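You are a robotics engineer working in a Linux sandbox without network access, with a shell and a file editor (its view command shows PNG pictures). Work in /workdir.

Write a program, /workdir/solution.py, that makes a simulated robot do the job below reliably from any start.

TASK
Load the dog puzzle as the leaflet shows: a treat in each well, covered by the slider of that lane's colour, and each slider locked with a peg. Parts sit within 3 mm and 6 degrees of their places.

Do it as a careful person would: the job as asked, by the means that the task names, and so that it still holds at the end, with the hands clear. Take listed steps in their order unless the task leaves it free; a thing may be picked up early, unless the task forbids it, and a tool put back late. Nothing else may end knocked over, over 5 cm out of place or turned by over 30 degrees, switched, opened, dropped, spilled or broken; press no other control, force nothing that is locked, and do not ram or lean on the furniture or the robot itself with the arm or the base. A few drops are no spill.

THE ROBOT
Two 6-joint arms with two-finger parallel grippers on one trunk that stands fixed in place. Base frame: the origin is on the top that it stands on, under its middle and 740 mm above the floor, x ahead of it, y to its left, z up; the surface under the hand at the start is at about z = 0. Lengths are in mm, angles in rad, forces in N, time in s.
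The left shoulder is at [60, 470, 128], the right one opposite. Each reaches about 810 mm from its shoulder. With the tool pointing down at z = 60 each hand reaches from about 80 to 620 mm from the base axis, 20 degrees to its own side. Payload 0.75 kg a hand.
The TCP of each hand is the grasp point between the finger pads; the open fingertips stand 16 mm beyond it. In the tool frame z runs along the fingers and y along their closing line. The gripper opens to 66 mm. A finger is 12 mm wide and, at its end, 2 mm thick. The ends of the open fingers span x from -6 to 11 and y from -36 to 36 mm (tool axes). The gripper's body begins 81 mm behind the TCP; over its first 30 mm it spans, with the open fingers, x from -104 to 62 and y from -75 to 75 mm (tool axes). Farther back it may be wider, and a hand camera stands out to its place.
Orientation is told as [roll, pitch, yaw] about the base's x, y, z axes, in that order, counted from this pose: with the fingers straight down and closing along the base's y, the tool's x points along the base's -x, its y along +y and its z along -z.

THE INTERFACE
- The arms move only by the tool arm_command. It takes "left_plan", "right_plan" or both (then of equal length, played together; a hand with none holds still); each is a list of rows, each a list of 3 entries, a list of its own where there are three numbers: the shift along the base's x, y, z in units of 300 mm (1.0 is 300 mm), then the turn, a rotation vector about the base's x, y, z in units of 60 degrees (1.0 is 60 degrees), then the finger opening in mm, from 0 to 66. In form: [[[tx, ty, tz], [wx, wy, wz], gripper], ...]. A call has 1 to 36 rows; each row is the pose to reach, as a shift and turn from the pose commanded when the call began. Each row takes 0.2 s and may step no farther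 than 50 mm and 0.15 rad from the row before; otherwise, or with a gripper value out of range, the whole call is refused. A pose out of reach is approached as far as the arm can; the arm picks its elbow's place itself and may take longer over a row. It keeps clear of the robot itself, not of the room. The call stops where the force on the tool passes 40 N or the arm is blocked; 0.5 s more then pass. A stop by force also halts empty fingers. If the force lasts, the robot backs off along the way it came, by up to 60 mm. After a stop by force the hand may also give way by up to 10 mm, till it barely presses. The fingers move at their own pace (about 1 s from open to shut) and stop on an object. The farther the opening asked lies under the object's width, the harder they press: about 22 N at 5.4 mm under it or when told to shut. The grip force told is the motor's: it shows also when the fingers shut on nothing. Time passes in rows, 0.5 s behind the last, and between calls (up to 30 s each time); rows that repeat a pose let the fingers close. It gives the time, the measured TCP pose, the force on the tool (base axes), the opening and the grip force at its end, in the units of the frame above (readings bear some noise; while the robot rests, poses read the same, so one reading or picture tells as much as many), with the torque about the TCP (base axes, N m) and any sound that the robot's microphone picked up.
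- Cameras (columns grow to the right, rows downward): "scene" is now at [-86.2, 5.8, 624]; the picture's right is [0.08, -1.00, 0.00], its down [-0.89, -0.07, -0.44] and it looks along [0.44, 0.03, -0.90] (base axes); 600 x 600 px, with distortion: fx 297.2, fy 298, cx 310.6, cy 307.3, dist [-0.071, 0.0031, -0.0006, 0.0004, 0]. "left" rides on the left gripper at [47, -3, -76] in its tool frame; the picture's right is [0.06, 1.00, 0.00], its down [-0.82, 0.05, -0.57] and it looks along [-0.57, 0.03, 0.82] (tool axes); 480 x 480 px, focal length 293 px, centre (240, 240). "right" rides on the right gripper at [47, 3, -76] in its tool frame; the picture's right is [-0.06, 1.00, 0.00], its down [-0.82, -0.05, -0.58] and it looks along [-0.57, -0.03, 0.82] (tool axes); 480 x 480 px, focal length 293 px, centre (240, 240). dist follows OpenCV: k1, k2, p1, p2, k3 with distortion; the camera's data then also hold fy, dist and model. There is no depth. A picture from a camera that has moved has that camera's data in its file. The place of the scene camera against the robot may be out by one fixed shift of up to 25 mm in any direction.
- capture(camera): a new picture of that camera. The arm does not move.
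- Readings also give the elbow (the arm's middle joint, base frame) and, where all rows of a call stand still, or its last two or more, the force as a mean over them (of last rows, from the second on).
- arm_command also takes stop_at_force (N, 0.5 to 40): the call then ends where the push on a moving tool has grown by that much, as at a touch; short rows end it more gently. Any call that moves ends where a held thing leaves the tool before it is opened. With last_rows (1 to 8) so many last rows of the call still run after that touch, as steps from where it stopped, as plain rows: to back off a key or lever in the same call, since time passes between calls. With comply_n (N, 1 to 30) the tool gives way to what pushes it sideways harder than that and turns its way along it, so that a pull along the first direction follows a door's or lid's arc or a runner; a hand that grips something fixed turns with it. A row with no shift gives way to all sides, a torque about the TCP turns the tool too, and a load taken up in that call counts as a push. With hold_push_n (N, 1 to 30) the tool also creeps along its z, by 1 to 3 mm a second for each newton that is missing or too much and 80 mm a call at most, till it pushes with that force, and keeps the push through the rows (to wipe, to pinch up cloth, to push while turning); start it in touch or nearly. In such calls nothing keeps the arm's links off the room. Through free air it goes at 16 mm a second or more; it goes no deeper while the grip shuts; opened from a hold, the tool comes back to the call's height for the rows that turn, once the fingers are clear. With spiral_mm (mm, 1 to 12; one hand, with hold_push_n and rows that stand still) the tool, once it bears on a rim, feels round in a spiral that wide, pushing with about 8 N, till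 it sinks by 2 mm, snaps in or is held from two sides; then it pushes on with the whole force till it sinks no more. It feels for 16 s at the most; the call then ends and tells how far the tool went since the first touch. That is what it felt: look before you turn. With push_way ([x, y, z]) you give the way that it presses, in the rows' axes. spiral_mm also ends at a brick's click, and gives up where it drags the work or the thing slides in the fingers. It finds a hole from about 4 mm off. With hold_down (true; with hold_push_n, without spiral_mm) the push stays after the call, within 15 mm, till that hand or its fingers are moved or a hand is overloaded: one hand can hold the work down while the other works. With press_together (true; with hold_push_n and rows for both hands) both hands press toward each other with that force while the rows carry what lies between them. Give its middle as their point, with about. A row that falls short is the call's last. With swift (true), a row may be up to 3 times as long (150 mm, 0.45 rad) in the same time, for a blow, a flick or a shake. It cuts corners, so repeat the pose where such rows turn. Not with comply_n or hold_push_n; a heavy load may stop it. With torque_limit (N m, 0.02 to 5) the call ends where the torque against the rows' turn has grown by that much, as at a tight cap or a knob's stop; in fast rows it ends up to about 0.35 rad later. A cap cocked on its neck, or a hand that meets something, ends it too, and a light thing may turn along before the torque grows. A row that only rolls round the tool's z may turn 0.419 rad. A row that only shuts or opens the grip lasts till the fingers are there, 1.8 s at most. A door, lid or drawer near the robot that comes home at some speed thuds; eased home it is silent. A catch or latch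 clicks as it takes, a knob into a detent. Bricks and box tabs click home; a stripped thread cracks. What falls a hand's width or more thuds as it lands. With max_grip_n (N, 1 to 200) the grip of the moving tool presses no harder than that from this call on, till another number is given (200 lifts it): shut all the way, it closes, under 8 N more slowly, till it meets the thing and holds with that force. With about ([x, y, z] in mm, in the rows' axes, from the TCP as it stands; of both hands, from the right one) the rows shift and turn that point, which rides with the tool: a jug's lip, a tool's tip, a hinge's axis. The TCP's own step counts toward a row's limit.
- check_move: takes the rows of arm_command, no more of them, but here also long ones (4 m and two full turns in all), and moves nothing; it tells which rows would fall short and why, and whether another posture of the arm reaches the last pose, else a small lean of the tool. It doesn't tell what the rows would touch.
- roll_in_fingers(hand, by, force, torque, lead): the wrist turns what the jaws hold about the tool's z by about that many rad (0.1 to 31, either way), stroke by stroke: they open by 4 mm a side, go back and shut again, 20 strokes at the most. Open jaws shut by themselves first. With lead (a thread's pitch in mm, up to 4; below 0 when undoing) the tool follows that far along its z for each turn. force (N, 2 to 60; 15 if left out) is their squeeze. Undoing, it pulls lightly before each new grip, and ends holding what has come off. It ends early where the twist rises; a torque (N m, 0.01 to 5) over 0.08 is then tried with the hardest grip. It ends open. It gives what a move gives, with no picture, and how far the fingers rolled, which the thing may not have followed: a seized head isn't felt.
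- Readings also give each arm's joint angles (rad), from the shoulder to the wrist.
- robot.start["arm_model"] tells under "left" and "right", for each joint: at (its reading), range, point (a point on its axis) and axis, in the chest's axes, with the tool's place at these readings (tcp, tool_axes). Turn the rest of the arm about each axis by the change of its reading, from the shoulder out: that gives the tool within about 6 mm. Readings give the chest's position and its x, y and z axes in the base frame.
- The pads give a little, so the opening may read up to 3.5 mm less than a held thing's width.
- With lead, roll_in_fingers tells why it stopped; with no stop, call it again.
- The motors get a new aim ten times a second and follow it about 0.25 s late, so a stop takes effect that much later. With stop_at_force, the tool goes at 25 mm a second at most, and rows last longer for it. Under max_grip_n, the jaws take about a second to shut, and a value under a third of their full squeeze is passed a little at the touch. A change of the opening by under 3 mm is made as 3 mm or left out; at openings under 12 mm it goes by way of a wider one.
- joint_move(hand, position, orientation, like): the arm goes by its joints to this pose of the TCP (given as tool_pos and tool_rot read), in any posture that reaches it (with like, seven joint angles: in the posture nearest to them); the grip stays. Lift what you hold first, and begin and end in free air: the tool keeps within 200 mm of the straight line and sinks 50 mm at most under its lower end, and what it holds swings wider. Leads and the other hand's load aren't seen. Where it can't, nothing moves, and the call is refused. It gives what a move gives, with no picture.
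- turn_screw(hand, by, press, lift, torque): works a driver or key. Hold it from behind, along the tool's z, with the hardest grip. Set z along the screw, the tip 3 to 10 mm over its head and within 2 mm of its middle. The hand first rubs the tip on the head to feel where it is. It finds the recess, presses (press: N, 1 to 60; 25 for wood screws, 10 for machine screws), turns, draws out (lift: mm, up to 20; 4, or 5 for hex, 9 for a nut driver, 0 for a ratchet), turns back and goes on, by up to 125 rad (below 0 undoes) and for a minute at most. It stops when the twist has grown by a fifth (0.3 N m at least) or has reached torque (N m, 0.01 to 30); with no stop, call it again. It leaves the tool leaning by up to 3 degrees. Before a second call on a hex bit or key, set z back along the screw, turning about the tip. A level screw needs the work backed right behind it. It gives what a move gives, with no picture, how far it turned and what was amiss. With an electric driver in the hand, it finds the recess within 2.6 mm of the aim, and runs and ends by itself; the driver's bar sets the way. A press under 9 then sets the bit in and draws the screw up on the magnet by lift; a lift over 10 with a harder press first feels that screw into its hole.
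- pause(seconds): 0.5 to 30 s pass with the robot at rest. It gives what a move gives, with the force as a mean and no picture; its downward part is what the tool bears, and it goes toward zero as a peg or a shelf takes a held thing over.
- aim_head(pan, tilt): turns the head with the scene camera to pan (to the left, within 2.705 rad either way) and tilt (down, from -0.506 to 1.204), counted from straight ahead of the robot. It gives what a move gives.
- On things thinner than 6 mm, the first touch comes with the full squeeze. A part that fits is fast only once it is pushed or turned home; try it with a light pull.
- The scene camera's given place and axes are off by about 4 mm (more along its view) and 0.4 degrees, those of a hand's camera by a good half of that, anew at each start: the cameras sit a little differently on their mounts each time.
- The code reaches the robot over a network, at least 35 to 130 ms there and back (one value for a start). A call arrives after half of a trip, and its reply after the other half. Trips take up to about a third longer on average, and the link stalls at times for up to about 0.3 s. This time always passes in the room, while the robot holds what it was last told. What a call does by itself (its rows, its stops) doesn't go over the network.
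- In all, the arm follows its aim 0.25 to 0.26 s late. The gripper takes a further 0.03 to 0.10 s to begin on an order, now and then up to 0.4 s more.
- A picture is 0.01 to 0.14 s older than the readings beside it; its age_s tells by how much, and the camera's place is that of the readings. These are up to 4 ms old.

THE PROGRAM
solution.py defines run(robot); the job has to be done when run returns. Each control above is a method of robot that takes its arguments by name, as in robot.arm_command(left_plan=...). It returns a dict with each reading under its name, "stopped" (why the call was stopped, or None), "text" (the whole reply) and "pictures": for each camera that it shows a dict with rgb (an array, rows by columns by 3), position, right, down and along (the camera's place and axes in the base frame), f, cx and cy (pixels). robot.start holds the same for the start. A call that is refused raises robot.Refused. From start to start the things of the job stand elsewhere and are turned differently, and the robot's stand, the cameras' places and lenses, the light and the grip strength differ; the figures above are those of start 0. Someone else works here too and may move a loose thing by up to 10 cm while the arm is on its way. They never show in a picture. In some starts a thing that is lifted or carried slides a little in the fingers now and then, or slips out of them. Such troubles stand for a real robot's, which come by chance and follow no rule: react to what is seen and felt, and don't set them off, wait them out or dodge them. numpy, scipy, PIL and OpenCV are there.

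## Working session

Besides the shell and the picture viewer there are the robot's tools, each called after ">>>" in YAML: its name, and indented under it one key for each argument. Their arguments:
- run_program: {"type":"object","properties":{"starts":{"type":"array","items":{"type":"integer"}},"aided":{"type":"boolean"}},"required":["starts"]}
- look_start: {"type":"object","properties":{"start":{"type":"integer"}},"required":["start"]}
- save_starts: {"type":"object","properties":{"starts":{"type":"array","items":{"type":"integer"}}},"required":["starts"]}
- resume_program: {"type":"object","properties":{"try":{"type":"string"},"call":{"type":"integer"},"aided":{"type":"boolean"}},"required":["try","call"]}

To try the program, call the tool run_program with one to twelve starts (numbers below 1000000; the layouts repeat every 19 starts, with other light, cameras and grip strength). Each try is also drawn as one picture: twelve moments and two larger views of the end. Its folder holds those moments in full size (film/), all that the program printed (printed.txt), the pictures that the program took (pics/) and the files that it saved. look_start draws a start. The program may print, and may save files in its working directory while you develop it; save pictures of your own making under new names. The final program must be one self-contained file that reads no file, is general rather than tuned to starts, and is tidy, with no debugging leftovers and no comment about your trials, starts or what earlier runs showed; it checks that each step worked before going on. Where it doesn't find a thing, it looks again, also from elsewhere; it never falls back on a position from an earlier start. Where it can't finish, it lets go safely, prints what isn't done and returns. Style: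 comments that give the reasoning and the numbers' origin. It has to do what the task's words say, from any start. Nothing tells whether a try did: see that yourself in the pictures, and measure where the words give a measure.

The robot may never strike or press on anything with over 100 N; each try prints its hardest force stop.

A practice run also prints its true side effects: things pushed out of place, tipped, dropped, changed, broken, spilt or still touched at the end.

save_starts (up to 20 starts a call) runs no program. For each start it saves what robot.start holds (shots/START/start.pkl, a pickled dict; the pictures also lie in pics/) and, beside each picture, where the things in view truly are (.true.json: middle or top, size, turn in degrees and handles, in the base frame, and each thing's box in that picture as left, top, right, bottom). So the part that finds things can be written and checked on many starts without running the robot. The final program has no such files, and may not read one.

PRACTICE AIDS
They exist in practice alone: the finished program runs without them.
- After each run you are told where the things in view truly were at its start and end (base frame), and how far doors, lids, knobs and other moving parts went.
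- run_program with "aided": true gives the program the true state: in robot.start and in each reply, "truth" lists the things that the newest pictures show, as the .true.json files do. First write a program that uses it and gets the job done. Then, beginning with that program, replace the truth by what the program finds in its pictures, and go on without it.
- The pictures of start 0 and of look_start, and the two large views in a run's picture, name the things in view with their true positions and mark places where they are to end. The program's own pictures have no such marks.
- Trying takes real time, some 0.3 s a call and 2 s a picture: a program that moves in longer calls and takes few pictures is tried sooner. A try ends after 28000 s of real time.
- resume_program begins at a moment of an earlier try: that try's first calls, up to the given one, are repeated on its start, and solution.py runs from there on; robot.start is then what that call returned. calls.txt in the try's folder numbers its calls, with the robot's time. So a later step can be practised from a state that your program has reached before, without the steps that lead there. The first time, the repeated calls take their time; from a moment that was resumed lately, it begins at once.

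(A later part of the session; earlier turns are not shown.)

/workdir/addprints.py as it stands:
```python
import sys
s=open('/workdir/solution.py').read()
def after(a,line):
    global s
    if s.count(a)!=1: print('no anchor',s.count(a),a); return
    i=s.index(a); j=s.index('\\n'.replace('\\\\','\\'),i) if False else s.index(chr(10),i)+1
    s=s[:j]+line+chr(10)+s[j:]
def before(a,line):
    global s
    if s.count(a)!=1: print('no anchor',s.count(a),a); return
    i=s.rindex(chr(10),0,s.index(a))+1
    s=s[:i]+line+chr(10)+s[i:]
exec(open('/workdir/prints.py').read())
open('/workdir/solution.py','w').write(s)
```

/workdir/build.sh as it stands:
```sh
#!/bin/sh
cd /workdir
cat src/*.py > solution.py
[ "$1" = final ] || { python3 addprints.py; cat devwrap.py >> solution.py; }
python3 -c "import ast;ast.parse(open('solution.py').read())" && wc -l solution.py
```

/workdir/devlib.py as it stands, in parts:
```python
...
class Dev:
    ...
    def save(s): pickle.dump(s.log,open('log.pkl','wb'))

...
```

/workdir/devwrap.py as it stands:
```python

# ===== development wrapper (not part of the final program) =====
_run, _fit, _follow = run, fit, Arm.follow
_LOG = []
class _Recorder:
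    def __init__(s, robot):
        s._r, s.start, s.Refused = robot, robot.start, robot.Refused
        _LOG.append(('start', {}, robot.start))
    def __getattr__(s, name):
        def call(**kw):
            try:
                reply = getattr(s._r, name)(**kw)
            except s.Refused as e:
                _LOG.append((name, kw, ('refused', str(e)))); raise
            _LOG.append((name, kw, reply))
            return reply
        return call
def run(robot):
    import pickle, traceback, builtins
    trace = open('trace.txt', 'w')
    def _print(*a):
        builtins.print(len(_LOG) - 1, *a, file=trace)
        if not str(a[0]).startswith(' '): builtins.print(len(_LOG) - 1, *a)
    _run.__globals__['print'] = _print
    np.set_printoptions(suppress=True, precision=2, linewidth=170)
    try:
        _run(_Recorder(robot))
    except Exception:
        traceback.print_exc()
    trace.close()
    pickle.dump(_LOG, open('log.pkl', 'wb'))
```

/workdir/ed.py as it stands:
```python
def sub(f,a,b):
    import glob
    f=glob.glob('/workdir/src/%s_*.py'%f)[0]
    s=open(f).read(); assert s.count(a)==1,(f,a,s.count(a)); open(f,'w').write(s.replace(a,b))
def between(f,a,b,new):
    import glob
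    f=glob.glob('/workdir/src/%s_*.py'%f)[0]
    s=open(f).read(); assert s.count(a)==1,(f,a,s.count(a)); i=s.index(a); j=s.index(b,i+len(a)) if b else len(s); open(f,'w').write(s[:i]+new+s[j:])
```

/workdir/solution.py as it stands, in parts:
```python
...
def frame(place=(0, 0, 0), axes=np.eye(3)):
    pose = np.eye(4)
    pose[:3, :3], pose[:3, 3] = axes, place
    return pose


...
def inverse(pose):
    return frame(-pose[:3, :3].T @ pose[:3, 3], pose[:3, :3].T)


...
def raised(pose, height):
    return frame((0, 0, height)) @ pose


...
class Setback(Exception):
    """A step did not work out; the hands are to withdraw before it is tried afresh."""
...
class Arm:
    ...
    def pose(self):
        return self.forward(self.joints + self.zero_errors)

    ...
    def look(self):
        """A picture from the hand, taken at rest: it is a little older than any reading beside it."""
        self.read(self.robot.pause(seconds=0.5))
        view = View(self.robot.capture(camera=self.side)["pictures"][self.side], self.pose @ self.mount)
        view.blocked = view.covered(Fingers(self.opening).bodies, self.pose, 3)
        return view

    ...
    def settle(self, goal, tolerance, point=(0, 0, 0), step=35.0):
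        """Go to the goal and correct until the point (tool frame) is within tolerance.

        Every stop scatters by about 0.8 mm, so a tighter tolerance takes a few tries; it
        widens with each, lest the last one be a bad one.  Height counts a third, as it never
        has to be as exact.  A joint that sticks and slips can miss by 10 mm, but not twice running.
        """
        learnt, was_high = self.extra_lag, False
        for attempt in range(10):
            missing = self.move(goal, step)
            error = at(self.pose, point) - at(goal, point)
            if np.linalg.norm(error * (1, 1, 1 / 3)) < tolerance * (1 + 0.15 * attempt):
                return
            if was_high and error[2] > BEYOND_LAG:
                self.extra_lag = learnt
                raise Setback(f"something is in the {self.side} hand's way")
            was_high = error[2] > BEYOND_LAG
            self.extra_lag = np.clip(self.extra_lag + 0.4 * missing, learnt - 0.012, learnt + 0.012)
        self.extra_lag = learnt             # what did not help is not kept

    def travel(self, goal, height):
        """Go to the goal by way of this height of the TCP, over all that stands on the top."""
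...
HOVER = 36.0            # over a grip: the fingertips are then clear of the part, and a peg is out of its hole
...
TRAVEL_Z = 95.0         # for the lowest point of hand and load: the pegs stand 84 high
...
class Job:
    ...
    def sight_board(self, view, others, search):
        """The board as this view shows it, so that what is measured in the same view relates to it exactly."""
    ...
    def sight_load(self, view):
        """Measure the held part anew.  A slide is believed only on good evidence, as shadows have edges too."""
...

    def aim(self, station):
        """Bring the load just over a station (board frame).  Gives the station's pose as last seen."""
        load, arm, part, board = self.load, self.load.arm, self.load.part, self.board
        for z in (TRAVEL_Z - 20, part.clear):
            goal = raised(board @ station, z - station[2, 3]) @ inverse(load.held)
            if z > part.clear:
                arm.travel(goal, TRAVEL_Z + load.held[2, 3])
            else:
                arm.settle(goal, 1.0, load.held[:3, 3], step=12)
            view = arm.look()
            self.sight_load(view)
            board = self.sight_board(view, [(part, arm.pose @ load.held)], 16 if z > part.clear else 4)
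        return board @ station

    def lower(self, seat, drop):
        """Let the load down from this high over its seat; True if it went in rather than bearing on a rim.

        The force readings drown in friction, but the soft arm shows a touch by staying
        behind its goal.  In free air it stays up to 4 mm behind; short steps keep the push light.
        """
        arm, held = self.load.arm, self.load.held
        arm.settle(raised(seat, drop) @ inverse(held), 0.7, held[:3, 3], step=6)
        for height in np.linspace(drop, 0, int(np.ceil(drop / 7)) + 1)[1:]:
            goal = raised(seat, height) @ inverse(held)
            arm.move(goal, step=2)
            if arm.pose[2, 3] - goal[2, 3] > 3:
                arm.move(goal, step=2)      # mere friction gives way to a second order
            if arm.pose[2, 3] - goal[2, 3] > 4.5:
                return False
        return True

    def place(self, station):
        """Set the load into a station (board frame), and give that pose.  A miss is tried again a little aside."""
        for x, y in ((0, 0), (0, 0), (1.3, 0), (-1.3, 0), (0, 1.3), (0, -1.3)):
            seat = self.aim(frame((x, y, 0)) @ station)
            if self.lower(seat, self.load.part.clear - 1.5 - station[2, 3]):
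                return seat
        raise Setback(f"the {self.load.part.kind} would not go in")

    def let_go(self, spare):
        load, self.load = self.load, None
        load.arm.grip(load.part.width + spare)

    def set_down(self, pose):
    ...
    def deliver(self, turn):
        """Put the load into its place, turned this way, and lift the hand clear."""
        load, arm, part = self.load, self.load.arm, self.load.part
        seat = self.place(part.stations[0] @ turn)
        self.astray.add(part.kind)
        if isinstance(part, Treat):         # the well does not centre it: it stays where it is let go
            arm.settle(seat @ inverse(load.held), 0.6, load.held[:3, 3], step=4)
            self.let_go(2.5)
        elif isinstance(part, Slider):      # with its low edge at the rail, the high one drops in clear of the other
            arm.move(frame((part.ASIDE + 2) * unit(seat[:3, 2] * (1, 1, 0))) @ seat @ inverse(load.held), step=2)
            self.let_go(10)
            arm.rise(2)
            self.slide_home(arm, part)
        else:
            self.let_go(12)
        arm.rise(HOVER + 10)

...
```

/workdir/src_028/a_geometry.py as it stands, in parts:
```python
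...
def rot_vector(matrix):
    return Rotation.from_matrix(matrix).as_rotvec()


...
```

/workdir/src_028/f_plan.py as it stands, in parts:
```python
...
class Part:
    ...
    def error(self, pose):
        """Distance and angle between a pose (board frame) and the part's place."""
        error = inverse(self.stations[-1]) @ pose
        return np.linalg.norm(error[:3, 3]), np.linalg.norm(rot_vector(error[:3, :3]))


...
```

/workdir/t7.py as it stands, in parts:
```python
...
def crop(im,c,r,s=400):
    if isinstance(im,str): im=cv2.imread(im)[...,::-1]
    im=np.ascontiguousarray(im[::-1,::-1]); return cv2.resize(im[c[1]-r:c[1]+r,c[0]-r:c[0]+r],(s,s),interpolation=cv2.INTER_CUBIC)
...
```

```bash
cd /workdir; python3 - <<'E'
from ed import *
between('g','    def aim(self, station):','    def lower(','''    def aim(self, station, remeasured=False):
        """Bring the load just over a station (board frame).  Gives the station's pose as last seen."""
        load, arm, part, board = self.load, self.load.arm, self.load.part, self.board
        faint = isinstance(part, Treat)     # brown over brown: the well's shadows can pass for a slide
        for z in (TRAVEL_Z - 20, part.clear):
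            goal = raised(board @ station, z - station[2, 3]) @ inverse(load.held)
            if z > part.clear:
                arm.travel(goal, TRAVEL_Z + load.held[2, 3])
            else:
                arm.settle(goal, 1.0, load.held[:3, 3], step=12)
            view = arm.look()
            if not self.sight_load(view, far=not faint) and faint and not remeasured:
                arm.travel(raised(load.source, HOVER) @ inverse(load.held), TRAVEL_Z + load.held[2, 3])
                self.sight_load(arm.look())     # back over the white dish, it shows clearly
                return self.aim(station, remeasured=True)
            board = self.sight_board(view, [(part, arm.pose @ load.held)], 16 if z > part.clear else 4)
        return board @ station

''')
between('g','    def place(self, station):','    def let_go(','''    def place(self, station):
        """Set the load into a station (board frame), and give that pose.  A miss is tried again a little aside."""
        load, part = self.load, self.load.part
        for x, y in ((0, 0), (0, 0), (1.3, 0), (-1.3, 0), (0, 1.3), (0, -1.3)):
            seat = self.aim(frame((x, y, 0)) @ station)
            if self.lower(seat, part.clear - 1.5 - station[2, 3]):
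                # A well does not centre a treat, which stays where it is let go: so that has to be exact.
                if not isinstance(part, Treat) or load.arm.settle(seat @ inverse(load.held), 0.7, load.held[:3, 3], 4):
                    return seat
        raise Setback(f"the {part.kind} would not go in")

''')
sub('g','''        if isinstance(part, Treat):         # the well does not centre it: it stays where it is let go
            arm.settle(seat @ inverse(load.held), 0.6, load.held[:3, 3], step=4)
            self.let_go(2.5)
''','''        if isinstance(part, Treat):         # the well leaves the fingers little room to open
            self.let_go(2.5)
''')
sub('d','''        """Go to the goal and correct until the point (tool frame) is within tolerance.
''','''        """Go to the goal and correct until the point (tool frame) is within tolerance; False if it never is.
''')
sub('d','''(1 + 0.15 * attempt):
                return
''','''(1 + 0.15 * attempt):
                return True
''')
sub('d','''        self.extra_lag = learnt             # what did not help is not kept
''','''        self.extra_lag = learnt             # what did not help is not kept
        return False
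''')
E
./build.sh final; awk 'length>120' solution.py; ./build.sh; cat src/e_calibration.py
```

```text
1517 solution.py
1555 solution.py
# --------------------------------------------------------------------------
# Calibration
# --------------------------------------------------------------------------
BOARD_MARKS = np.array([(x, y, FLOOR_Z) for x in LANES.values() for y in (-50.0, 0.0, 50.0)])


def measure_mount(arm, views):
    """The camera's pose in the tool frame.  It sits some mm off its told place; the fingers show how far.

    They are the same in all views while the ground changes, so with each pixel
    taken at its brightest they stand out even where one view has black behind them.
    """
    view = views[0].unblocked()
    view.pose = arm.mount
    view.rgb, view.log = np.max([(each.rgb, each.log) for each in views], axis=0)
    fingers, axes = Fingers(arm.opening), arm.mount[:3, :3]
    pose, share = max((fit(view, fingers, frame(back * axes[:, 2]), (4, 4, 4, 1e-4, 1e-4, 0.01), 24, axes,
                           pivot=arm.mount[:3, 3])
                       for back in np.arange(-10, 11, 2.5)), key=lambda found: found[1])
    if share < 0.85:                        # a fit to the edge between a finger's faces misses its tip: a sixth
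        raise Setback(f"the {arm.side} fingers do not show clearly")
    return inverse(pose) @ arm.mount


def sight_board_roughly(view, guess):
    """The board, before the arm's errors are known.

    The wrist's 6 degrees and the scene camera's 25 mm together shift it by up to
    70 px; they also twist it and change its distance, which a search by shifts misses.
    """
    eye, axis = view.pose[:3, 3], view.pose[:3, 2]
    fits = []
    for twist, back in itertools.product(deg(3.5) * np.arange(-2, 3), (-20, 0, 20)):
        turn = rot(twist * axis)
        fits.append(fit(view, BOARD, frame(eye - turn @ eye + back * axis, turn) @ guess,
                        (15, 15, 15, 0.1, 0.1, 0.1), 80, pivot=at(inverse(guess), eye)))
    pose = max(fits, key=lambda found: found[1])[0]
    pose, share = fit(view, BOARD, pose, (10, 10, 10, 0.05, 0.05, 0.05))
    if share < 0.72:                        # a fit that is off by one lane still finds two lanes of three
        raise Setback("the board is not where it was")
    return pose


def solve_zero_errors(arms, sightings, board):
    """The joints' zero errors, and the board's pose, on which all sightings of the board agree.

    A sighting is an arm, its read joint angles and the board's pose in its camera's frame.
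    """
    # Spread of the unknowns: zero errors as the wrists' 2 to 6 degrees suggest; the
    # board's x, y and yaw as far as the scene camera may be out; it lies on z = 0.
    spread = np.array([0.015, 0.015, 0.015, 0.06, 0.06, 0.06] * len(arms) + [15, 15, 0.5, 0.01])

    def unpack(scaled):
        values = scaled * spread
        return dict(zip(arms, values[:-4].reshape(-1, 6))), upright(*(values[-4:] + (*board[:2, 3], 0, yaw_of(board))))

    def misfit(scaled):
        errors, pose = unpack(scaled)
        return np.concatenate([
            (at(arm.forward(joints + errors[arm]) @ arm.mount @ seen, BOARD_MARKS) - at(pose, BOARD_MARKS)).ravel()
            for arm, joints, seen in sightings])

    best = least_squares(lambda scaled: np.r_[misfit(scaled) / 1.5, scaled], np.zeros(len(spread))).x
    return (*unpack(best), np.sqrt(np.mean(misfit(best) ** 2)))
```

```bash
cd /workdir; sed -n '/^4[01][0-9] /p;/^4[2-4][0-9] /p' runs/028_start523004/trace.txt | cut -c1-150; CROP=90 python3 replay.py 028_start523004/ 405:445 sight_seated
```

```text
404    held peg 0.74 0.30 [ 0.03  0.01 -0.03] [-0.04 -0.05 -0.  ]
410    held peg 1.00 0.30 [ 0.07 -0.02 -0.05] [ 0.04  0.   -0.  ]
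412    lower peg short 2.7 tip [ 0.67 -1.65 21.29]
413    lower peg short 0.4 tip [-0.17 -0.11 12.81]
414    lower peg short 1.3 tip [-0.33 -0.39  7.51]
415    lower peg short 1.7 tip [ 0.02 -0.44  1.72]
419    check peg in the yellow lane share 0.30 [-0.32 -0.56 -2.7 ] [-0.02 -0.09  1.89]
419 peg for the yellow lane: the peg is not in its place
428    check peg in the yellow lane share 0.29 [ 0.14 -0.4  -0.97] [-0.02 -0.12 -0.01]
435    check peg in the red lane: none
441    close peg share 0.85 [393.73 217.04   5.  ] [397.24 219.3    4.64]
441  peg for the red lane left cost 0.5 [397.24 219.3    4.64] rest None
```

View /workdir/v/m.png

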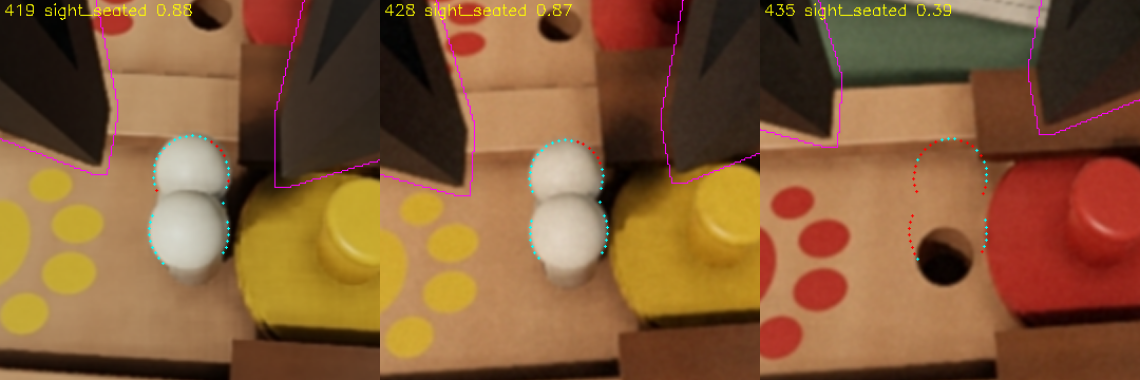

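```bash
cd /workdir; python3 - <<'E'
from ed import *
sub('f','''        return np.linalg.norm(error[:3, 3]), np.linalg.norm(rot_vector(error[:3, :3]))
''','''        x, y, z = error[:3, 3]              # it cannot lie too low, so that is an error of measuring
        return np.linalg.norm((x, y, max(z, 0))), np.linalg.norm(rot_vector(error[:3, :3]))
''')
E
./build.sh
```

```text
1556 solution.py
```

>>> run_program:
  starts: [523003,523004]

```text
start 523003: the program ran to its end; ended at 518 s after 451 calls; force stops 0; side effects: none; picture: runs/031_start523003/film.png
truly, at the start (base frame, mm): dog puzzle board middle [218.0, 27.0, 24.0], turned -29.0 degrees; liver treat middle [276.0, 428.0, 13.0], turned -102.0 degrees; red slider middle [408.0, -326.0, 17.0], turned -149.0 degrees; bone peg middle [420.0, 406.0, 41.0], turned -20.0 degrees; liver treat middle [278.0, 368.0, 13.0], turned -82.0 degrees; yellow slider middle [417.0, -228.0, 17.0], turned 131.0 degrees; bone peg middle [397.0, 345.0, 41.0], turned -20.0 degrees; liver treat middle [281.0, 308.0, 13.0], turned -62.0 degrees; blue slider middle [183.0, -210.0, 17.0], turned -66.0 degrees; bone peg middle [374.0, 284.0, 41.0], turned -20.0 degrees; peg block middle [397.0, 345.0, 11.0], turned -110.0 degrees; treat dish middle [278.0, 368.0, 5.0], turned -87.0 degrees; leaflet middle [596.0, 92.0, 133.0], turned -91.0 degrees
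truly, at the end (base frame, mm): dog puzzle board middle [218.0, 27.0, 24.0], turned -29.0 degrees; red slider middle [169.0, 98.0, 51.0], turned -92.0 degrees; bone peg middle [218.0, 27.0, 48.0], turned -30.0 degrees; yellow slider middle [237.0, 61.0, 51.0], turned -179.0 degrees; bone peg middle [150.0, 65.0, 48.0], turned -29.0 degrees; blue slider middle [305.0, 23.0, 51.0], turned -49.0 degrees; bone peg middle [286.0, -10.0, 48.0], turned -29.0 degrees; treat dish middle [278.0, 368.0, 5.0], turned -87.0 degrees; peg block middle [397.0, 345.0, 11.0], turned -110.0 degrees; potted coleus middle [650.0, -469.0, 136.0], turned -90.0 degrees
451 The puzzle is loaded.

start 523004: the program ran to its end; ended at 551 s after 476 calls; force stops 0; side effects: none; picture: runs/031_start523004/film.png
truly, at the start (base frame, mm): dog puzzle board middle [273.0, -3.0, 24.0], turned -164.0 degrees; liver treat middle [196.0, 348.0, 13.0], turned -114.0 degrees; red slider middle [466.0, -384.0, 17.0], turned 84.0 degrees; bone peg middle [403.0, 346.0, 41.0], turned 0.0 degrees; liver treat middle [186.0, 289.0, 13.0], turned -94.0 degrees; yellow slider middle [332.0, -166.0, 17.0], turned 168.0 degrees; bone peg middle [402.0, 281.0, 41.0], turned 0.0 degrees; liver treat middle [177.0, 230.0, 13.0], turned -74.0 degrees; blue slider middle [157.0, -308.0, 17.0], turned -28.0 degrees; bone peg middle [402.0, 216.0, 41.0], turned 0.0 degrees; leaflet middle [547.0, 7.0, 133.0], turned -92.0 degrees; peg block middle [402.0, 281.0, 11.0], turned -90.0 degrees; treat dish middle [186.0, 289.0, 5.0], turned -99.0 degrees
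truly, at the end (base frame, mm): dog puzzle board middle [273.0, -3.0, 24.0], turned -164.0 degrees; red slider middle [359.0, -18.0, 51.0], turned 154.0 degrees; bone peg middle [273.0, -3.0, 48.0], turned 16.0 degrees; yellow slider middle [284.0, -39.0, 51.0], turned -143.0 degrees; bone peg middle [198.0, -24.0, 48.0], turned 15.0 degrees; blue slider middle [210.0, -60.0, 51.0], turned 7.0 degrees; bone peg middle [348.0, 18.0, 48.0], turned 16.0 degrees; treat dish middle [186.0, 289.0, 5.0], turned -99.0 degrees; peg block middle [401.0, 282.0, 11.0], turned -90.0 degrees; potted coleus middle [651.0, -519.0, 136.0], turned -90.0 degrees
476 The puzzle is loaded.
```

```bash
cd /workdir; for s in 523003 523004; do echo $s; grep -E "treat" runs/031_start$s/trace.txt | grep -vE "lower|close" | cut -c1-120; done; wc -l solution.py
```

```text
523003
46  treat for the blue lane left cost 0.1 [281.5  310.22   3.9 ] rest None
59    held treat 1.00 0.30 [-0.18 -0.    0.12] [ 0.   -0.36 -0.  ]
64    held treat 0.68 0.30 [ 0.01 -0.03  0.02] [ 0.   -0.05 -0.  ]
68    held treat 0.97 0.30 [0.07 0.01 0.04] [-0.   -0.01  0.  ]
79    check treat in the blue lane share 0.34 [ 0.41  0.54 -0.24] [-0.    0.02  0.12]
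85  treat for the yellow lane left cost 0.2 [278.75 370.55   3.99] rest None
100    held treat 0.97 0.30 [-0.37 -0.    0.08] [ 0.   -0.26 -0.  ]
105    held treat 0.69 0.30 [0.5  0.01 0.3 ] [-0.   -0.58 -0.  ]
109    held treat 1.00 0.30 [-0.46  0.01 -0.11] [-0.    0.24  0.  ]
118    check treat in the yellow lane share 0.26 [ 1.14  0.32 -0.24] [-0.    0.02  1.34]
124  treat for the red lane left cost 0.2 [275.58 430.87   3.98] rest None
138    held treat 0.97 0.30 [-1.02  0.01  0.07] [-0.   -0.55 -0.  ]
143    held treat 0.58 0.30 [ 0.25 -0.07  0.23] [ 0.   -0.42 -0.  ]
148    held treat 0.97 0.30 [-0.04  0.    0.12] [-0.   -0.15 -0.  ]
153    held treat 0.66 0.30 [ 0.47 -0.03  0.32] [ 0.   -0.54 -0.  ]
158    held treat 0.95 0.30 [-0.02  0.02  0.09] [-0.   -0.05  0.  ]
168    check treat in the red lane share 0.37 [ 0.62  0.11 -0.22] [-0.    0.01 -4.08]
523004
46  treat for the blue lane left cost 0.0 [173.37 230.31   3.79] rest None
59    held treat 1.00 0.30 [0.02 0.   0.16] [-0.   -0.06 -0.  ]
65    held treat 0.90 0.30 [ 0.03 -0.07 -0.02] [ 0.    0.38 -0.  ]
69    held treat 0.95 0.30 [-0.04  0.    0.08] [-0.    0.17 -0.  ]
86    check treat in the blue lane share 0.43 [-0.86  0.06 -0.  ] [ 0.01 -0.    1.11]
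94  treat for the yellow lane left cost 0.1 [182.68 289.47   3.78] rest None
108    held treat 1.00 0.30 [0.02 0.   0.14] [-0.   -0.23  0.  ]
114    held treat 0.97 0.30 [ 0.04 -0.   -0.05] [0.   0.37 0.  ]
120    held treat 0.97 0.30 [-0.02 -0.   -0.02] [-0.    0.25  0.  ]
132    check treat in the yellow lane share 0.26 [ 0.74  0.7  -0.06] [ 0.01 -0.    1.06]
139  treat for the red lane left cost 0.0 [191.7  349.1    3.82] rest None
152    held treat 0.97 0.30 [ 0.51 -0.    0.21] [ 0.   -0.14 -0.  ]
158    held treat 0.97 0.30 [1.02 0.01 0.51] [-0.   -0.84  0.  ]
162    held treat 0.95 0.30 [-0.04  0.01  0.22] [-0.  -0.4  0. ]
179    check treat in the red lane share 0.34 [-0.14 -0.3  -0.11] [ 0.01 -0.    1.45]
1556 solution.py
```

```bash
cd /workdir; ./build.sh final; awk 'length>120' solution.py; grep -n "print(" solution.py; grep -nE "open\(|pickle|truth|import " solution.py; python3 -m pyflakes solution.py 2>&1 | head; cp solution.py final_032.py; md5sum solution.py
```

```text
1518 solution.py
1422:            print(f"The {part.name} seems {distance:.1f} mm and {np.degrees(angle):.0f} degrees off its place "
1488:                print(f"{name}: {setback}")
1514:        print("Not in place: " + ", ".join(undone) if undone else "The puzzle is loaded.")
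11:import collections
12:import contextlib
13:import copy
14:import itertools
16:import cv2
17:import numpy as np
18:from scipy.optimize import least_squares
19:from scipy.spatial.transform import Rotation
python3.13: No module named pyflakes
8a32bf8741366a8d0437f668da2d3096  solution.py
```

>>> run_program:
  starts: [634009,634010,634011,634012,634013,634014,634015,634016,634017,634018,634019,634020]

```text
start 634009: the program ran to its end; ended at 516 s after 438 calls; force stops 0; side effects: none; picture: runs/032_start634009/film.png
truly, at the start (base frame, mm): dog puzzle board middle [223.0, 23.0, 24.0], turned 173.0 degrees; liver treat middle [223.0, 306.0, 13.0], turned -92.0 degrees; red slider middle [291.0, -323.0, 17.0], turned 157.0 degrees; bone peg middle [360.0, 353.0, 41.0], turned -3.0 degrees; liver treat middle [236.0, 247.0, 13.0], turned -72.0 degrees; yellow slider middle [225.0, -185.0, 17.0], turned -71.0 degrees; bone peg middle [357.0, 288.0, 41.0], turned -3.0 degrees; liver treat middle [250.0, 188.0, 13.0], turned -52.0 degrees; blue slider middle [126.0, -313.0, 17.0], turned -4.0 degrees; bone peg middle [353.0, 223.0, 41.0], turned -3.0 degrees; treat dish middle [236.0, 247.0, 5.0], turned -77.0 degrees; peg block middle [357.0, 288.0, 11.0], turned -93.0 degrees; leaflet middle [549.0, 79.0, 133.0], turned -84.0 degrees
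truly, at the end (base frame, mm): dog puzzle board middle [223.0, 23.0, 24.0], turned 173.0 degrees; red slider middle [297.0, -25.0, 51.0], turned -178.0 degrees; bone peg middle [145.0, 33.0, 48.0], turned -7.0 degrees; yellow slider middle [219.0, -15.0, 51.0], turned -64.0 degrees; bone peg middle [300.0, 13.0, 48.0], turned -7.0 degrees; blue slider middle [142.0, -6.0, 51.0], turned 2.0 degrees; bone peg middle [223.0, 23.0, 48.0], turned -7.0 degrees; peg block middle [356.0, 289.0, 11.0], turned -93.0 degrees; treat dish middle [236.0, 247.0, 5.0], turned -77.0 degrees; potted coleus middle [600.0, -519.0, 136.0], turned -90.0 degrees
The puzzle is loaded.

start 634010: the program ran to its end; ended at 581 s after 478 calls; force stops 0; side effects: none; picture: runs/032_start634010/film.png
truly, at the start (base frame, mm): dog puzzle board middle [236.0, 32.0, 24.0], turned -1.0 degrees; liver treat middle [249.0, 357.0, 13.0], turned -92.0 degrees; red slider middle [357.0, -312.0, 17.0], turned -98.0 degrees; bone peg middle [469.0, 424.0, 41.0], turned -3.0 degrees; liver treat middle [262.0, 299.0, 13.0], turned -72.0 degrees; yellow slider middle [312.0, -159.0, 17.0], turned 109.0 degrees; bone peg middle [466.0, 360.0, 41.0], turned -3.0 degrees; liver treat middle [276.0, 241.0, 13.0], turned -52.0 degrees; blue slider middle [167.0, -265.0, 17.0], turned -113.0 degrees; bone peg middle [462.0, 295.0, 41.0], turned -3.0 degrees; treat dish middle [262.0, 299.0, 5.0], turned -77.0 degrees; leaflet middle [583.0, 27.0, 133.0], turned -85.0 degrees; peg block middle [466.0, 360.0, 11.0], turned -93.0 degrees
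truly, at the end (base frame, mm): dog puzzle board middle [236.0, 32.0, 24.0], turned -1.0 degrees; red slider middle [157.0, 72.0, 51.0], turned -62.0 degrees; bone peg middle [158.0, 33.0, 48.0], turned -1.0 degrees; yellow slider middle [235.0, 70.0, 51.0], turned 139.0 degrees; bone peg middle [236.0, 32.0, 48.0], turned -1.0 degrees; blue slider middle [313.0, 69.0, 51.0], turned -96.0 degrees; bone peg middle [314.0, 30.0, 48.0], turned 179.0 degrees; treat dish middle [262.0, 299.0, 5.0], turned -77.0 degrees; peg block middle [465.0, 360.0, 11.0], turned -93.0 degrees; potted coleus middle [650.0, -469.0, 136.0], turned -90.0 degrees
peg for the red lane: no peg stands upright within sight and reach
The puzzle is loaded.

start 634011: the program ran to its end; ended at 533 s after 467 calls; force stops 0; side effects: none; picture: runs/032_start634011/film.png
truly, at the start (base frame, mm): dog puzzle board middle [226.0, -19.0, 24.0], turned 166.0 degrees; liver treat middle [59.0, 287.0, 13.0], turned -76.0 degrees; red slider middle [337.0, -312.0, 17.0], turned -132.0 degrees; bone peg middle [278.0, 326.0, 41.0], turned -14.0 degrees; liver treat middle [88.0, 235.0, 13.0], turned -56.0 degrees; yellow slider middle [378.0, -218.0, 17.0], turned 100.0 degrees; bone peg middle [263.0, 263.0, 41.0], turned -14.0 degrees; liver treat middle [117.0, 182.0, 13.0], turned -36.0 degrees; blue slider middle [191.0, -258.0, 17.0], turned -20.0 degrees; bone peg middle [248.0, 200.0, 41.0], turned -14.0 degrees; leaflet middle [541.0, -6.0, 133.0], turned -90.0 degrees; peg block middle [263.0, 263.0, 11.0], turned -104.0 degrees; potted coleus middle [550.0, -569.0, 136.0], turned -90.0 degrees; treat dish middle [88.0, 235.0, 5.0], turned -61.0 degrees
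truly, at the end (base frame, mm): dog puzzle board middle [226.0, -19.0, 24.0], turned 166.0 degrees; red slider middle [294.0, -75.0, 51.0], turned -108.0 degrees; bone peg middle [302.0, -38.0, 48.0], turned -13.0 degrees; yellow slider middle [218.0, -56.0, 51.0], turned 149.0 degrees; bone peg middle [226.0, -19.0, 48.0], turned -13.0 degrees; blue slider middle [142.0, -38.0, 51.0], turned -23.0 degrees; bone peg middle [150.0, 0.0, 48.0], turned -14.0 degrees; peg block middle [262.0, 263.0, 11.0], turned -104.0 degrees; potted coleus middle [550.0, -569.0, 136.0], turned -90.0 degrees; treat dish middle [88.0, 235.0, 5.0], turned -61.0 degrees
The puzzle is loaded.

start 634012: the program ran to its end; ended at 525 s after 442 calls; force stops 0; side effects: none; picture: runs/032_start634012/film.png
truly, at the start (base frame, mm): dog puzzle board middle [225.0, -24.0, 24.0], turned -2.0 degrees; liver treat middle [150.0, 236.0, 13.0], turned -76.0 degrees; red slider middle [348.0, -407.0, 17.0], turned -78.0 degrees; bone peg middle [353.0, 244.0, 41.0], turned -14.0 degrees; liver treat middle [178.0, 183.0, 13.0], turned -56.0 degrees; yellow slider middle [310.0, -179.0, 17.0], turned -23.0 degrees; bone peg middle [337.0, 180.0, 41.0], turned -14.0 degrees; liver treat middle [207.0, 131.0, 13.0], turned -36.0 degrees; blue slider middle [306.0, -300.0, 17.0], turned 60.0 degrees; bone peg middle [322.0, 117.0, 41.0], turned -14.0 degrees; peg block middle [337.0, 180.0, 11.0], turned -104.0 degrees; treat dish middle [178.0, 183.0, 5.0], turned -61.0 degrees; leaflet middle [594.0, -10.0, 133.0], turned -97.0 degrees
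truly, at the end (base frame, mm): dog puzzle board middle [225.0, -24.0, 24.0], turned -2.0 degrees; red slider middle [147.0, 17.0, 51.0], turned -29.0 degrees; bone peg middle [224.0, -24.0, 48.0], turned -2.0 degrees; yellow slider middle [225.0, 14.0, 51.0], turned -7.0 degrees; bone peg middle [302.0, -27.0, 48.0], turned -2.0 degrees; blue slider middle [303.0, 11.0, 51.0], turned 100.0 degrees; bone peg middle [147.0, -22.0, 48.0], turned -2.0 degrees; peg block middle [337.0, 180.0, 11.0], turned -104.0 degrees; treat dish middle [178.0, 183.0, 5.0], turned -61.0 degrees; potted coleus middle [650.0, -569.0, 136.0], turned -90.0 degrees
The puzzle is loaded.

start 634013: the program ran to its end; ended at 604 s after 504 calls; force stops 0; side effects: none; picture: runs/032_start634013/film.png
truly, at the start (base frame, mm): dog puzzle board middle [330.0, 101.0, 24.0], turned 77.0 degrees; liver treat middle [241.0, 477.0, 13.0], turned -99.0 degrees; red slider middle [315.0, -308.0, 17.0], turned 40.0 degrees; bone peg middle [371.0, 440.0, 41.0], turned 5.0 degrees; liver treat middle [247.0, 417.0, 13.0], turned -79.0 degrees; yellow slider middle [344.0, -186.0, 17.0], turned 49.0 degrees; bone peg middle [377.0, 375.0, 41.0], turned 5.0 degrees; liver treat middle [253.0, 358.0, 13.0], turned -59.0 degrees; blue slider middle [171.0, -75.0, 17.0], turned -84.0 degrees; bone peg middle [383.0, 310.0, 41.0], turned 5.0 degrees; peg block middle [377.0, 375.0, 11.0], turned -85.0 degrees; treat dish middle [247.0, 417.0, 5.0], turned -84.0 degrees; leaflet middle [582.0, 209.0, 133.0], turned -86.0 degrees
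truly, at the end (base frame, mm): dog puzzle board middle [330.0, 101.0, 24.0], turned 77.0 degrees; red slider middle [275.0, 34.0, 51.0], turned 50.0 degrees; bone peg middle [313.0, 24.0, 48.0], turned -103.0 degrees; yellow slider middle [293.0, 109.0, 51.0], turned 157.0 degrees; bone peg middle [348.0, 177.0, 48.0], turned -103.0 degrees; blue slider middle [310.0, 184.0, 51.0], turned -37.0 degrees; bone peg middle [330.0, 101.0, 48.0], turned -103.0 degrees; treat dish middle [247.0, 417.0, 5.0], turned -84.0 degrees; peg block middle [377.0, 375.0, 11.0], turned -85.0 degrees; potted coleus middle [650.0, -419.0, 136.0], turned -90.0 degrees; leaflet middle [582.0, 209.0, 133.0], turned -86.0 degrees
The puzzle is loaded.

start 634014: the program ran to its end; ended at 613 s after 501 calls; force stops 0; side effects: none; picture: runs/032_start634014/film.png
truly, at the start (base frame, mm): dog puzzle board middle [271.0, 53.0, 24.0], turned 32.0 degrees; liver treat middle [270.0, 385.0, 13.0], turned -132.0 degrees; red slider middle [594.0, -257.0, 17.0], turned 128.0 degrees; bone peg middle [368.0, 379.0, 41.0], turned 2.0 degrees; liver treat middle [243.0, 332.0, 13.0], turned -112.0 degrees; yellow slider middle [482.0, -159.0, 17.0], turned 102.0 degrees; bone peg middle [370.0, 314.0, 41.0], turned 2.0 degrees; liver treat middle [216.0, 278.0, 13.0], turned -92.0 degrees; blue slider middle [238.0, -215.0, 17.0], turned -41.0 degrees; bone peg middle [372.0, 249.0, 41.0], turned 2.0 degrees; peg block middle [370.0, 314.0, 11.0], turned -88.0 degrees; treat dish middle [243.0, 332.0, 5.0], turned -117.0 degrees; leaflet middle [610.0, 131.0, 133.0], turned -88.0 degrees
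truly, at the end (base frame, mm): dog puzzle board middle [271.0, 53.0, 24.0], turned 32.0 degrees; red slider middle [185.0, 45.0, 51.0], turned -144.0 degrees; bone peg middle [337.0, 94.0, 48.0], turned 31.0 degrees; yellow slider middle [250.0, 85.0, 51.0], turned 174.0 degrees; bone peg middle [205.0, 13.0, 48.0], turned -148.0 degrees; blue slider middle [319.0, 127.0, 51.0], turned 39.0 degrees; bone peg middle [271.0, 53.0, 48.0], turned -148.0 degrees; treat dish middle [243.0, 332.0, 5.0], turned -117.0 degrees; peg block middle [370.0, 314.0, 11.0], turned -88.0 degrees; potted coleus middle [650.0, -469.0, 136.0], turned -90.0 degrees
The puzzle is loaded.

start 634015: the program ran to its end; ended at 634 s after 508 calls; force stops 0; side effects: none; picture: runs/032_start634015/film.png
truly, at the start (base frame, mm): dog puzzle board middle [241.0, 104.0, 24.0], turned -140.0 degrees; liver treat middle [276.0, 464.0, 13.0], turned -100.0 degrees; red slider middle [438.0, -288.0, 17.0], turned -54.0 degrees; bone peg middle [425.0, 461.0, 41.0], turned 11.0 degrees; liver treat middle [281.0, 404.0, 13.0], turned -80.0 degrees; yellow slider middle [406.0, -93.0, 17.0], turned -19.0 degrees; bone peg middle [437.0, 397.0, 41.0], turned 11.0 degrees; liver treat middle [286.0, 344.0, 13.0], turned -60.0 degrees; blue slider middle [231.0, -128.0, 17.0], turned 109.0 degrees; bone peg middle [450.0, 333.0, 41.0], turned 11.0 degrees; leaflet middle [610.0, 50.0, 133.0], turned -94.0 degrees; treat dish middle [281.0, 404.0, 5.0], turned -85.0 degrees; peg block middle [437.0, 397.0, 11.0], turned -79.0 degrees
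truly, at the end (base frame, mm): dog puzzle board middle [241.0, 104.0, 24.0], turned -140.0 degrees; red slider middle [326.0, 125.0, 51.0], turned 16.0 degrees; bone peg middle [181.0, 54.0, 48.0], turned -140.0 degrees; yellow slider middle [265.0, 75.0, 51.0], turned -36.0 degrees; bone peg middle [301.0, 154.0, 48.0], turned -140.0 degrees; blue slider middle [204.0, 24.0, 51.0], turned 84.0 degrees; bone peg middle [240.0, 104.0, 48.0], turned -140.0 degrees; treat dish middle [281.0, 404.0, 5.0], turned -85.0 degrees; peg block middle [437.0, 397.0, 11.0], turned -79.0 degrees; potted coleus middle [650.0, -419.0, 136.0], turned -90.0 degrees
slider for the yellow lane: the slider is no longer there
The puzzle is loaded.

start 634016: the program ran to its end; ended at 522 s after 440 calls; force stops 0; side effects: none; picture: runs/032_start634016/film.png
truly, at the start (base frame, mm): dog puzzle board middle [235.0, 27.0, 24.0], turned -38.0 degrees; liver treat middle [245.0, 363.0, 13.0], turned -135.0 degrees; red slider middle [379.0, -360.0, 17.0], turned -166.0 degrees; bone peg middle [352.0, 345.0, 41.0], turned 9.0 degrees; liver treat middle [216.0, 310.0, 13.0], turned -115.0 degrees; yellow slider middle [325.0, -214.0, 17.0], turned -116.0 degrees; bone peg middle [362.0, 281.0, 41.0], turned 9.0 degrees; liver treat middle [186.0, 258.0, 13.0], turned -95.0 degrees; blue slider middle [210.0, -211.0, 17.0], turned 159.0 degrees; bone peg middle [372.0, 217.0, 41.0], turned 9.0 degrees; leaflet middle [561.0, 73.0, 133.0], turned -99.0 degrees; peg block middle [362.0, 281.0, 11.0], turned -81.0 degrees; treat dish middle [216.0, 310.0, 5.0], turned -120.0 degrees
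truly, at the end (base frame, mm): dog puzzle board middle [235.0, 27.0, 24.0], turned -38.0 degrees; red slider middle [198.0, 104.0, 51.0], turned -83.0 degrees; bone peg middle [296.0, -21.0, 48.0], turned -38.0 degrees; yellow slider middle [259.0, 56.0, 51.0], turned -96.0 degrees; bone peg middle [235.0, 26.0, 48.0], turned -38.0 degrees; blue slider middle [321.0, 7.0, 51.0], turned 169.0 degrees; bone peg middle [174.0, 75.0, 48.0], turned -39.0 degrees; treat dish middle [216.0, 310.0, 5.0], turned -120.0 degrees; peg block middle [362.0, 281.0, 11.0], turned -81.0 degrees; potted coleus middle [600.0, -469.0, 136.0], turned -90.0 degrees
The puzzle is loaded.

start 634017: the program ran to its end; ended at 543 s after 453 calls; force stops 0; side effects: none; picture: runs/032_start634017/film.png
truly, at the start (base frame, mm): dog puzzle board middle [146.0, -27.0, 24.0], turned -88.0 degrees; liver treat middle [245.0, 382.0, 13.0], turned -94.0 degrees; red slider middle [197.0, -416.0, 17.0], turned 104.0 degrees; bone peg middle [395.0, 377.0, 41.0], turned -14.0 degrees; liver treat middle [257.0, 323.0, 13.0], turned -74.0 degrees; yellow slider middle [370.0, -80.0, 17.0], turned 4.0 degrees; bone peg middle [379.0, 314.0, 41.0], turned -14.0 degrees; liver treat middle [269.0, 264.0, 13.0], turned -54.0 degrees; blue slider middle [194.0, -231.0, 17.0], turned -171.0 degrees; bone peg middle [362.0, 251.0, 41.0], turned -14.0 degrees; leaflet middle [554.0, -26.0, 133.0], turned -92.0 degrees; peg block middle [379.0, 314.0, 11.0], turned -104.0 degrees; treat dish middle [257.0, 323.0, 5.0], turned -79.0 degrees
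truly, at the end (base frame, mm): dog puzzle board middle [146.0, -27.0, 24.0], turned -88.0 degrees; red slider middle [181.0, 53.0, 51.0], turned -145.0 degrees; bone peg middle [143.0, 50.0, 48.0], turned -88.0 degrees; yellow slider middle [184.0, -26.0, 51.0], turned -18.0 degrees; bone peg middle [150.0, -105.0, 48.0], turned -87.0 degrees; blue slider middle [188.0, -105.0, 51.0], turned 145.0 degrees; bone peg middle [146.0, -28.0, 48.0], turned -88.0 degrees; treat dish middle [257.0, 323.0, 5.0], turned -79.0 degrees; peg block middle [379.0, 313.0, 11.0], turned -104.0 degrees; potted coleus middle [600.0, -519.0, 136.0], turned -90.0 degrees
The puzzle is loaded.

start 634018: the program ran to its end; ended at 627 s after 509 calls; force stops 0; side effects: none; picture: runs/032_start634018/film.png
truly, at the start (base frame, mm): dog puzzle board middle [300.0, 55.0, 24.0], turned -172.0 degrees; liver treat middle [195.0, 367.0, 13.0], turned -77.0 degrees; red slider middle [416.0, -255.0, 17.0], turned 31.0 degrees; bone peg middle [397.0, 361.0, 41.0], turned -14.0 degrees; liver treat middle [223.0, 314.0, 13.0], turned -57.0 degrees; yellow slider middle [391.0, -111.0, 17.0], turned -116.0 degrees; bone peg middle [381.0, 298.0, 41.0], turned -14.0 degrees; liver treat middle [251.0, 261.0, 13.0], turned -37.0 degrees; blue slider middle [123.0, -107.0, 17.0], turned 45.0 degrees; bone peg middle [366.0, 235.0, 41.0], turned -14.0 degrees; peg block middle [381.0, 298.0, 11.0], turned -104.0 degrees; treat dish middle [223.0, 314.0, 5.0], turned -62.0 degrees; leaflet middle [583.0, 94.0, 133.0], turned -85.0 degrees
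truly, at the end (base frame, mm): dog puzzle board middle [300.0, 55.0, 24.0], turned -172.0 degrees; red slider middle [382.0, 28.0, 51.0], turned 118.0 degrees; bone peg middle [223.0, 45.0, 48.0], turned 8.0 degrees; yellow slider middle [306.0, 18.0, 51.0], turned -94.0 degrees; bone peg middle [301.0, 55.0, 48.0], turned 8.0 degrees; blue slider middle [229.0, 7.0, 51.0], turned 56.0 degrees; bone peg middle [377.0, 65.0, 48.0], turned 8.0 degrees; treat dish middle [223.0, 314.0, 5.0], turned -62.0 degrees; peg block middle [382.0, 296.0, 11.0], turned -104.0 degrees; potted coleus middle [651.0, -469.0, 136.0], turned -90.0 degrees
The puzzle is loaded.

start 634019: the program ran to its end; ended at 583 s after 496 calls; force stops 0; side effects: none; picture: runs/032_start634019/film.png
truly, at the start (base frame, mm): dog puzzle board middle [245.0, 58.0, 24.0], turned -100.0 degrees; liver treat middle [296.0, 382.0, 13.0], turned -139.0 degrees; red slider middle [214.0, -304.0, 17.0], turned 85.0 degrees; bone peg middle [457.0, 355.0, 41.0], turned -1.0 degrees; liver treat middle [262.0, 332.0, 13.0], turned -119.0 degrees; yellow slider middle [378.0, -128.0, 17.0], turned 12.0 degrees; bone peg middle [456.0, 290.0, 41.0], turned -1.0 degrees; liver treat middle [228.0, 282.0, 13.0], turned -99.0 degrees; blue slider middle [164.0, -164.0, 17.0], turned -139.0 degrees; bone peg middle [455.0, 225.0, 41.0], turned -1.0 degrees; peg block middle [456.0, 290.0, 11.0], turned -91.0 degrees; treat dish middle [262.0, 332.0, 5.0], turned -124.0 degrees; leaflet middle [632.0, -23.0, 133.0], turned -92.0 degrees
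truly, at the end (base frame, mm): dog puzzle board middle [245.0, 58.0, 24.0], turned -100.0 degrees; red slider middle [297.0, 129.0, 51.0], turned -163.0 degrees; bone peg middle [245.0, 59.0, 48.0], turned -100.0 degrees; yellow slider middle [282.0, 50.0, 51.0], turned -4.0 degrees; bone peg middle [231.0, -18.0, 48.0], turned -100.0 degrees; blue slider middle [268.0, -26.0, 51.0], turned -174.0 degrees; bone peg middle [259.0, 135.0, 48.0], turned -101.0 degrees; treat dish middle [262.0, 332.0, 5.0], turned -124.0 degrees; peg block middle [455.0, 291.0, 11.0], turned -91.0 degrees; potted coleus middle [650.0, -469.0, 136.0], turned -90.0 degrees
The puzzle is loaded.

start 634020: the program ran to its end; ended at 537 s after 432 calls; force stops 0; side effects: none; picture: runs/032_start634020/film.png
truly, at the start (base frame, mm): dog puzzle board middle [218.0, 27.0, 24.0], turned -29.0 degrees; liver treat middle [276.0, 428.0, 13.0], turned -102.0 degrees; red slider middle [408.0, -326.0, 17.0], turned -149.0 degrees; bone peg middle [420.0, 406.0, 41.0], turned -20.0 degrees; liver treat middle [278.0, 368.0, 13.0], turned -82.0 degrees; yellow slider middle [417.0, -228.0, 17.0], turned 131.0 degrees; bone peg middle [397.0, 345.0, 41.0], turned -20.0 degrees; liver treat middle [281.0, 309.0, 13.0], turned -62.0 degrees; blue slider middle [183.0, -210.0, 17.0], turned -66.0 degrees; bone peg middle [374.0, 284.0, 41.0], turned -20.0 degrees; peg block middle [397.0, 345.0, 11.0], turned -110.0 degrees; leaflet middle [596.0, 93.0, 133.0], turned -91.0 degrees; treat dish middle [278.0, 368.0, 5.0], turned -87.0 degrees
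truly, at the end (base frame, mm): dog puzzle board middle [218.0, 27.0, 24.0], turned -29.0 degrees; red slider middle [169.0, 97.0, 51.0], turned -82.0 degrees; bone peg middle [218.0, 27.0, 48.0], turned -29.0 degrees; yellow slider middle [238.0, 60.0, 51.0], turned 178.0 degrees; bone peg middle [287.0, -10.0, 48.0], turned -29.0 degrees; blue slider middle [306.0, 23.0, 51.0], turned -38.0 degrees; bone peg middle [150.0, 65.0, 48.0], turned -29.0 degrees; treat dish middle [278.0, 368.0, 5.0], turned -87.0 degrees; peg block middle [395.0, 343.0, 11.0], turned -111.0 degrees; potted coleus middle [651.0, -469.0, 136.0], turned -90.0 degrees
The puzzle is loaded.
```

```bash
cd /workdir; cat endchk.py; ls runs/032_start634010; ls runs/032_start634010/pics | tail -75 | tr '\n' ' '; python3 endchk.py 032
```

```text
"""endchk.py PREFIX: messages and own final checks"""
import re,glob,sys,numpy as np
for f in sorted(sum((glob.glob('runs/%s*/trace.txt'%p) for p in sys.argv[1:]),[])):
    last={}
    for l in open(f):
        m=re.match(r'(\d+)\s+check (\w+) in the (\w+) lane share ([\d.]+) \[(.*?)\] \[(.*?)\]',l)
        if m:
            d=np.array(m[5].split(),float); a=np.array(m[6].split(),float)
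            last[m[2],m[3]]='%.1f/%.0f(%s)'%(np.linalg.norm(d),abs((a[2]+45)%90-45),m[4][1:])
    print(f.split('/')[1],' | '.join(' '.join(last.get((k,c),'--') for c in ('red','yellow','blue')) for k in ('treat','slider','peg')))
calls.txt
film
film.png
pics
printed.txt
solution.py
351_left.png 355_left.json 355_left.png 361_left.json 361_left.png 368_left.json 368_left.png 371_left.json 371_left.png 382_left.json 382_left.png 385_scene.json 385_scene.png 388_left.json 388_left.png 391_left.json 391_left.png 394_left.json 394_left.png 400_left.json 400_left.png 405_left.json 405_left.png 411_left.json 411_left.png 421_left.json 421_left.png 424_scene.json 424_scene.png 427_left.json 427_left.png 432_left.json 432_left.png 438_scene.json 438_scene.png 440_scene.json 440_scene.png 443_left.json 443_left.png 446_left.json 446_left.png 450_left.json 450_left.png 453_left.json 453_left.png 458_right.json 458_right.png 462_right.json 462_right.png 465_right.json 465_right.png 469_scene.json 469_scene.png 472_left.json 472_left.png 475_left.json 475_left.png 478_left.json 478_left.png 483_left.json 483_left.png 489_left.json 489_left.png 494_left.json 494_left.png 505_left.json 505_left.png 508_scene.json 508_scene.png 511_left.json 511_left.png 514_scene.json 514_scene.png 517_left.json 517_left.png 
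```

View /workdir/runs/032_start634010/film.png

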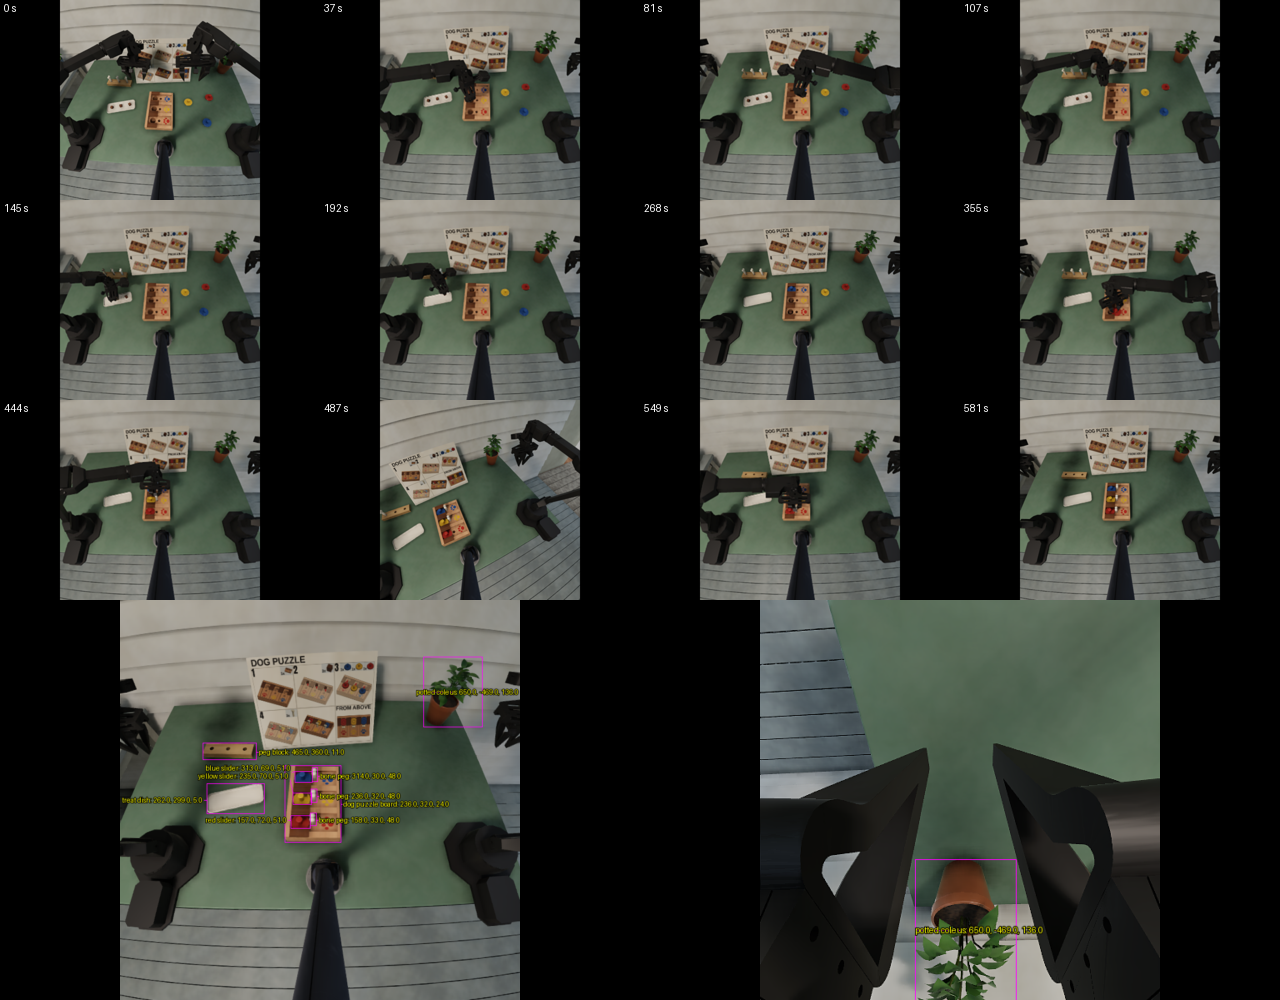

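```bash
cd /workdir; python3 - <<'E'
from PIL import Image
d='runs/032_start634010/pics/'
n=['424_scene','427_left','432_left','472_left','475_left','478_left']
im=Image.new('RGB',(1440,960))
for k,a in enumerate(n):
    i=Image.open(d+a+'.png').convert('RGB')
    i=i.crop((60,150,420,510)).resize((480,480)) if 'scene' in a else i.rotate(180)
    im.paste(i,(k%3*480,k//3*480))
im.save('v/m.png')
E
```

```text
(no output)
```

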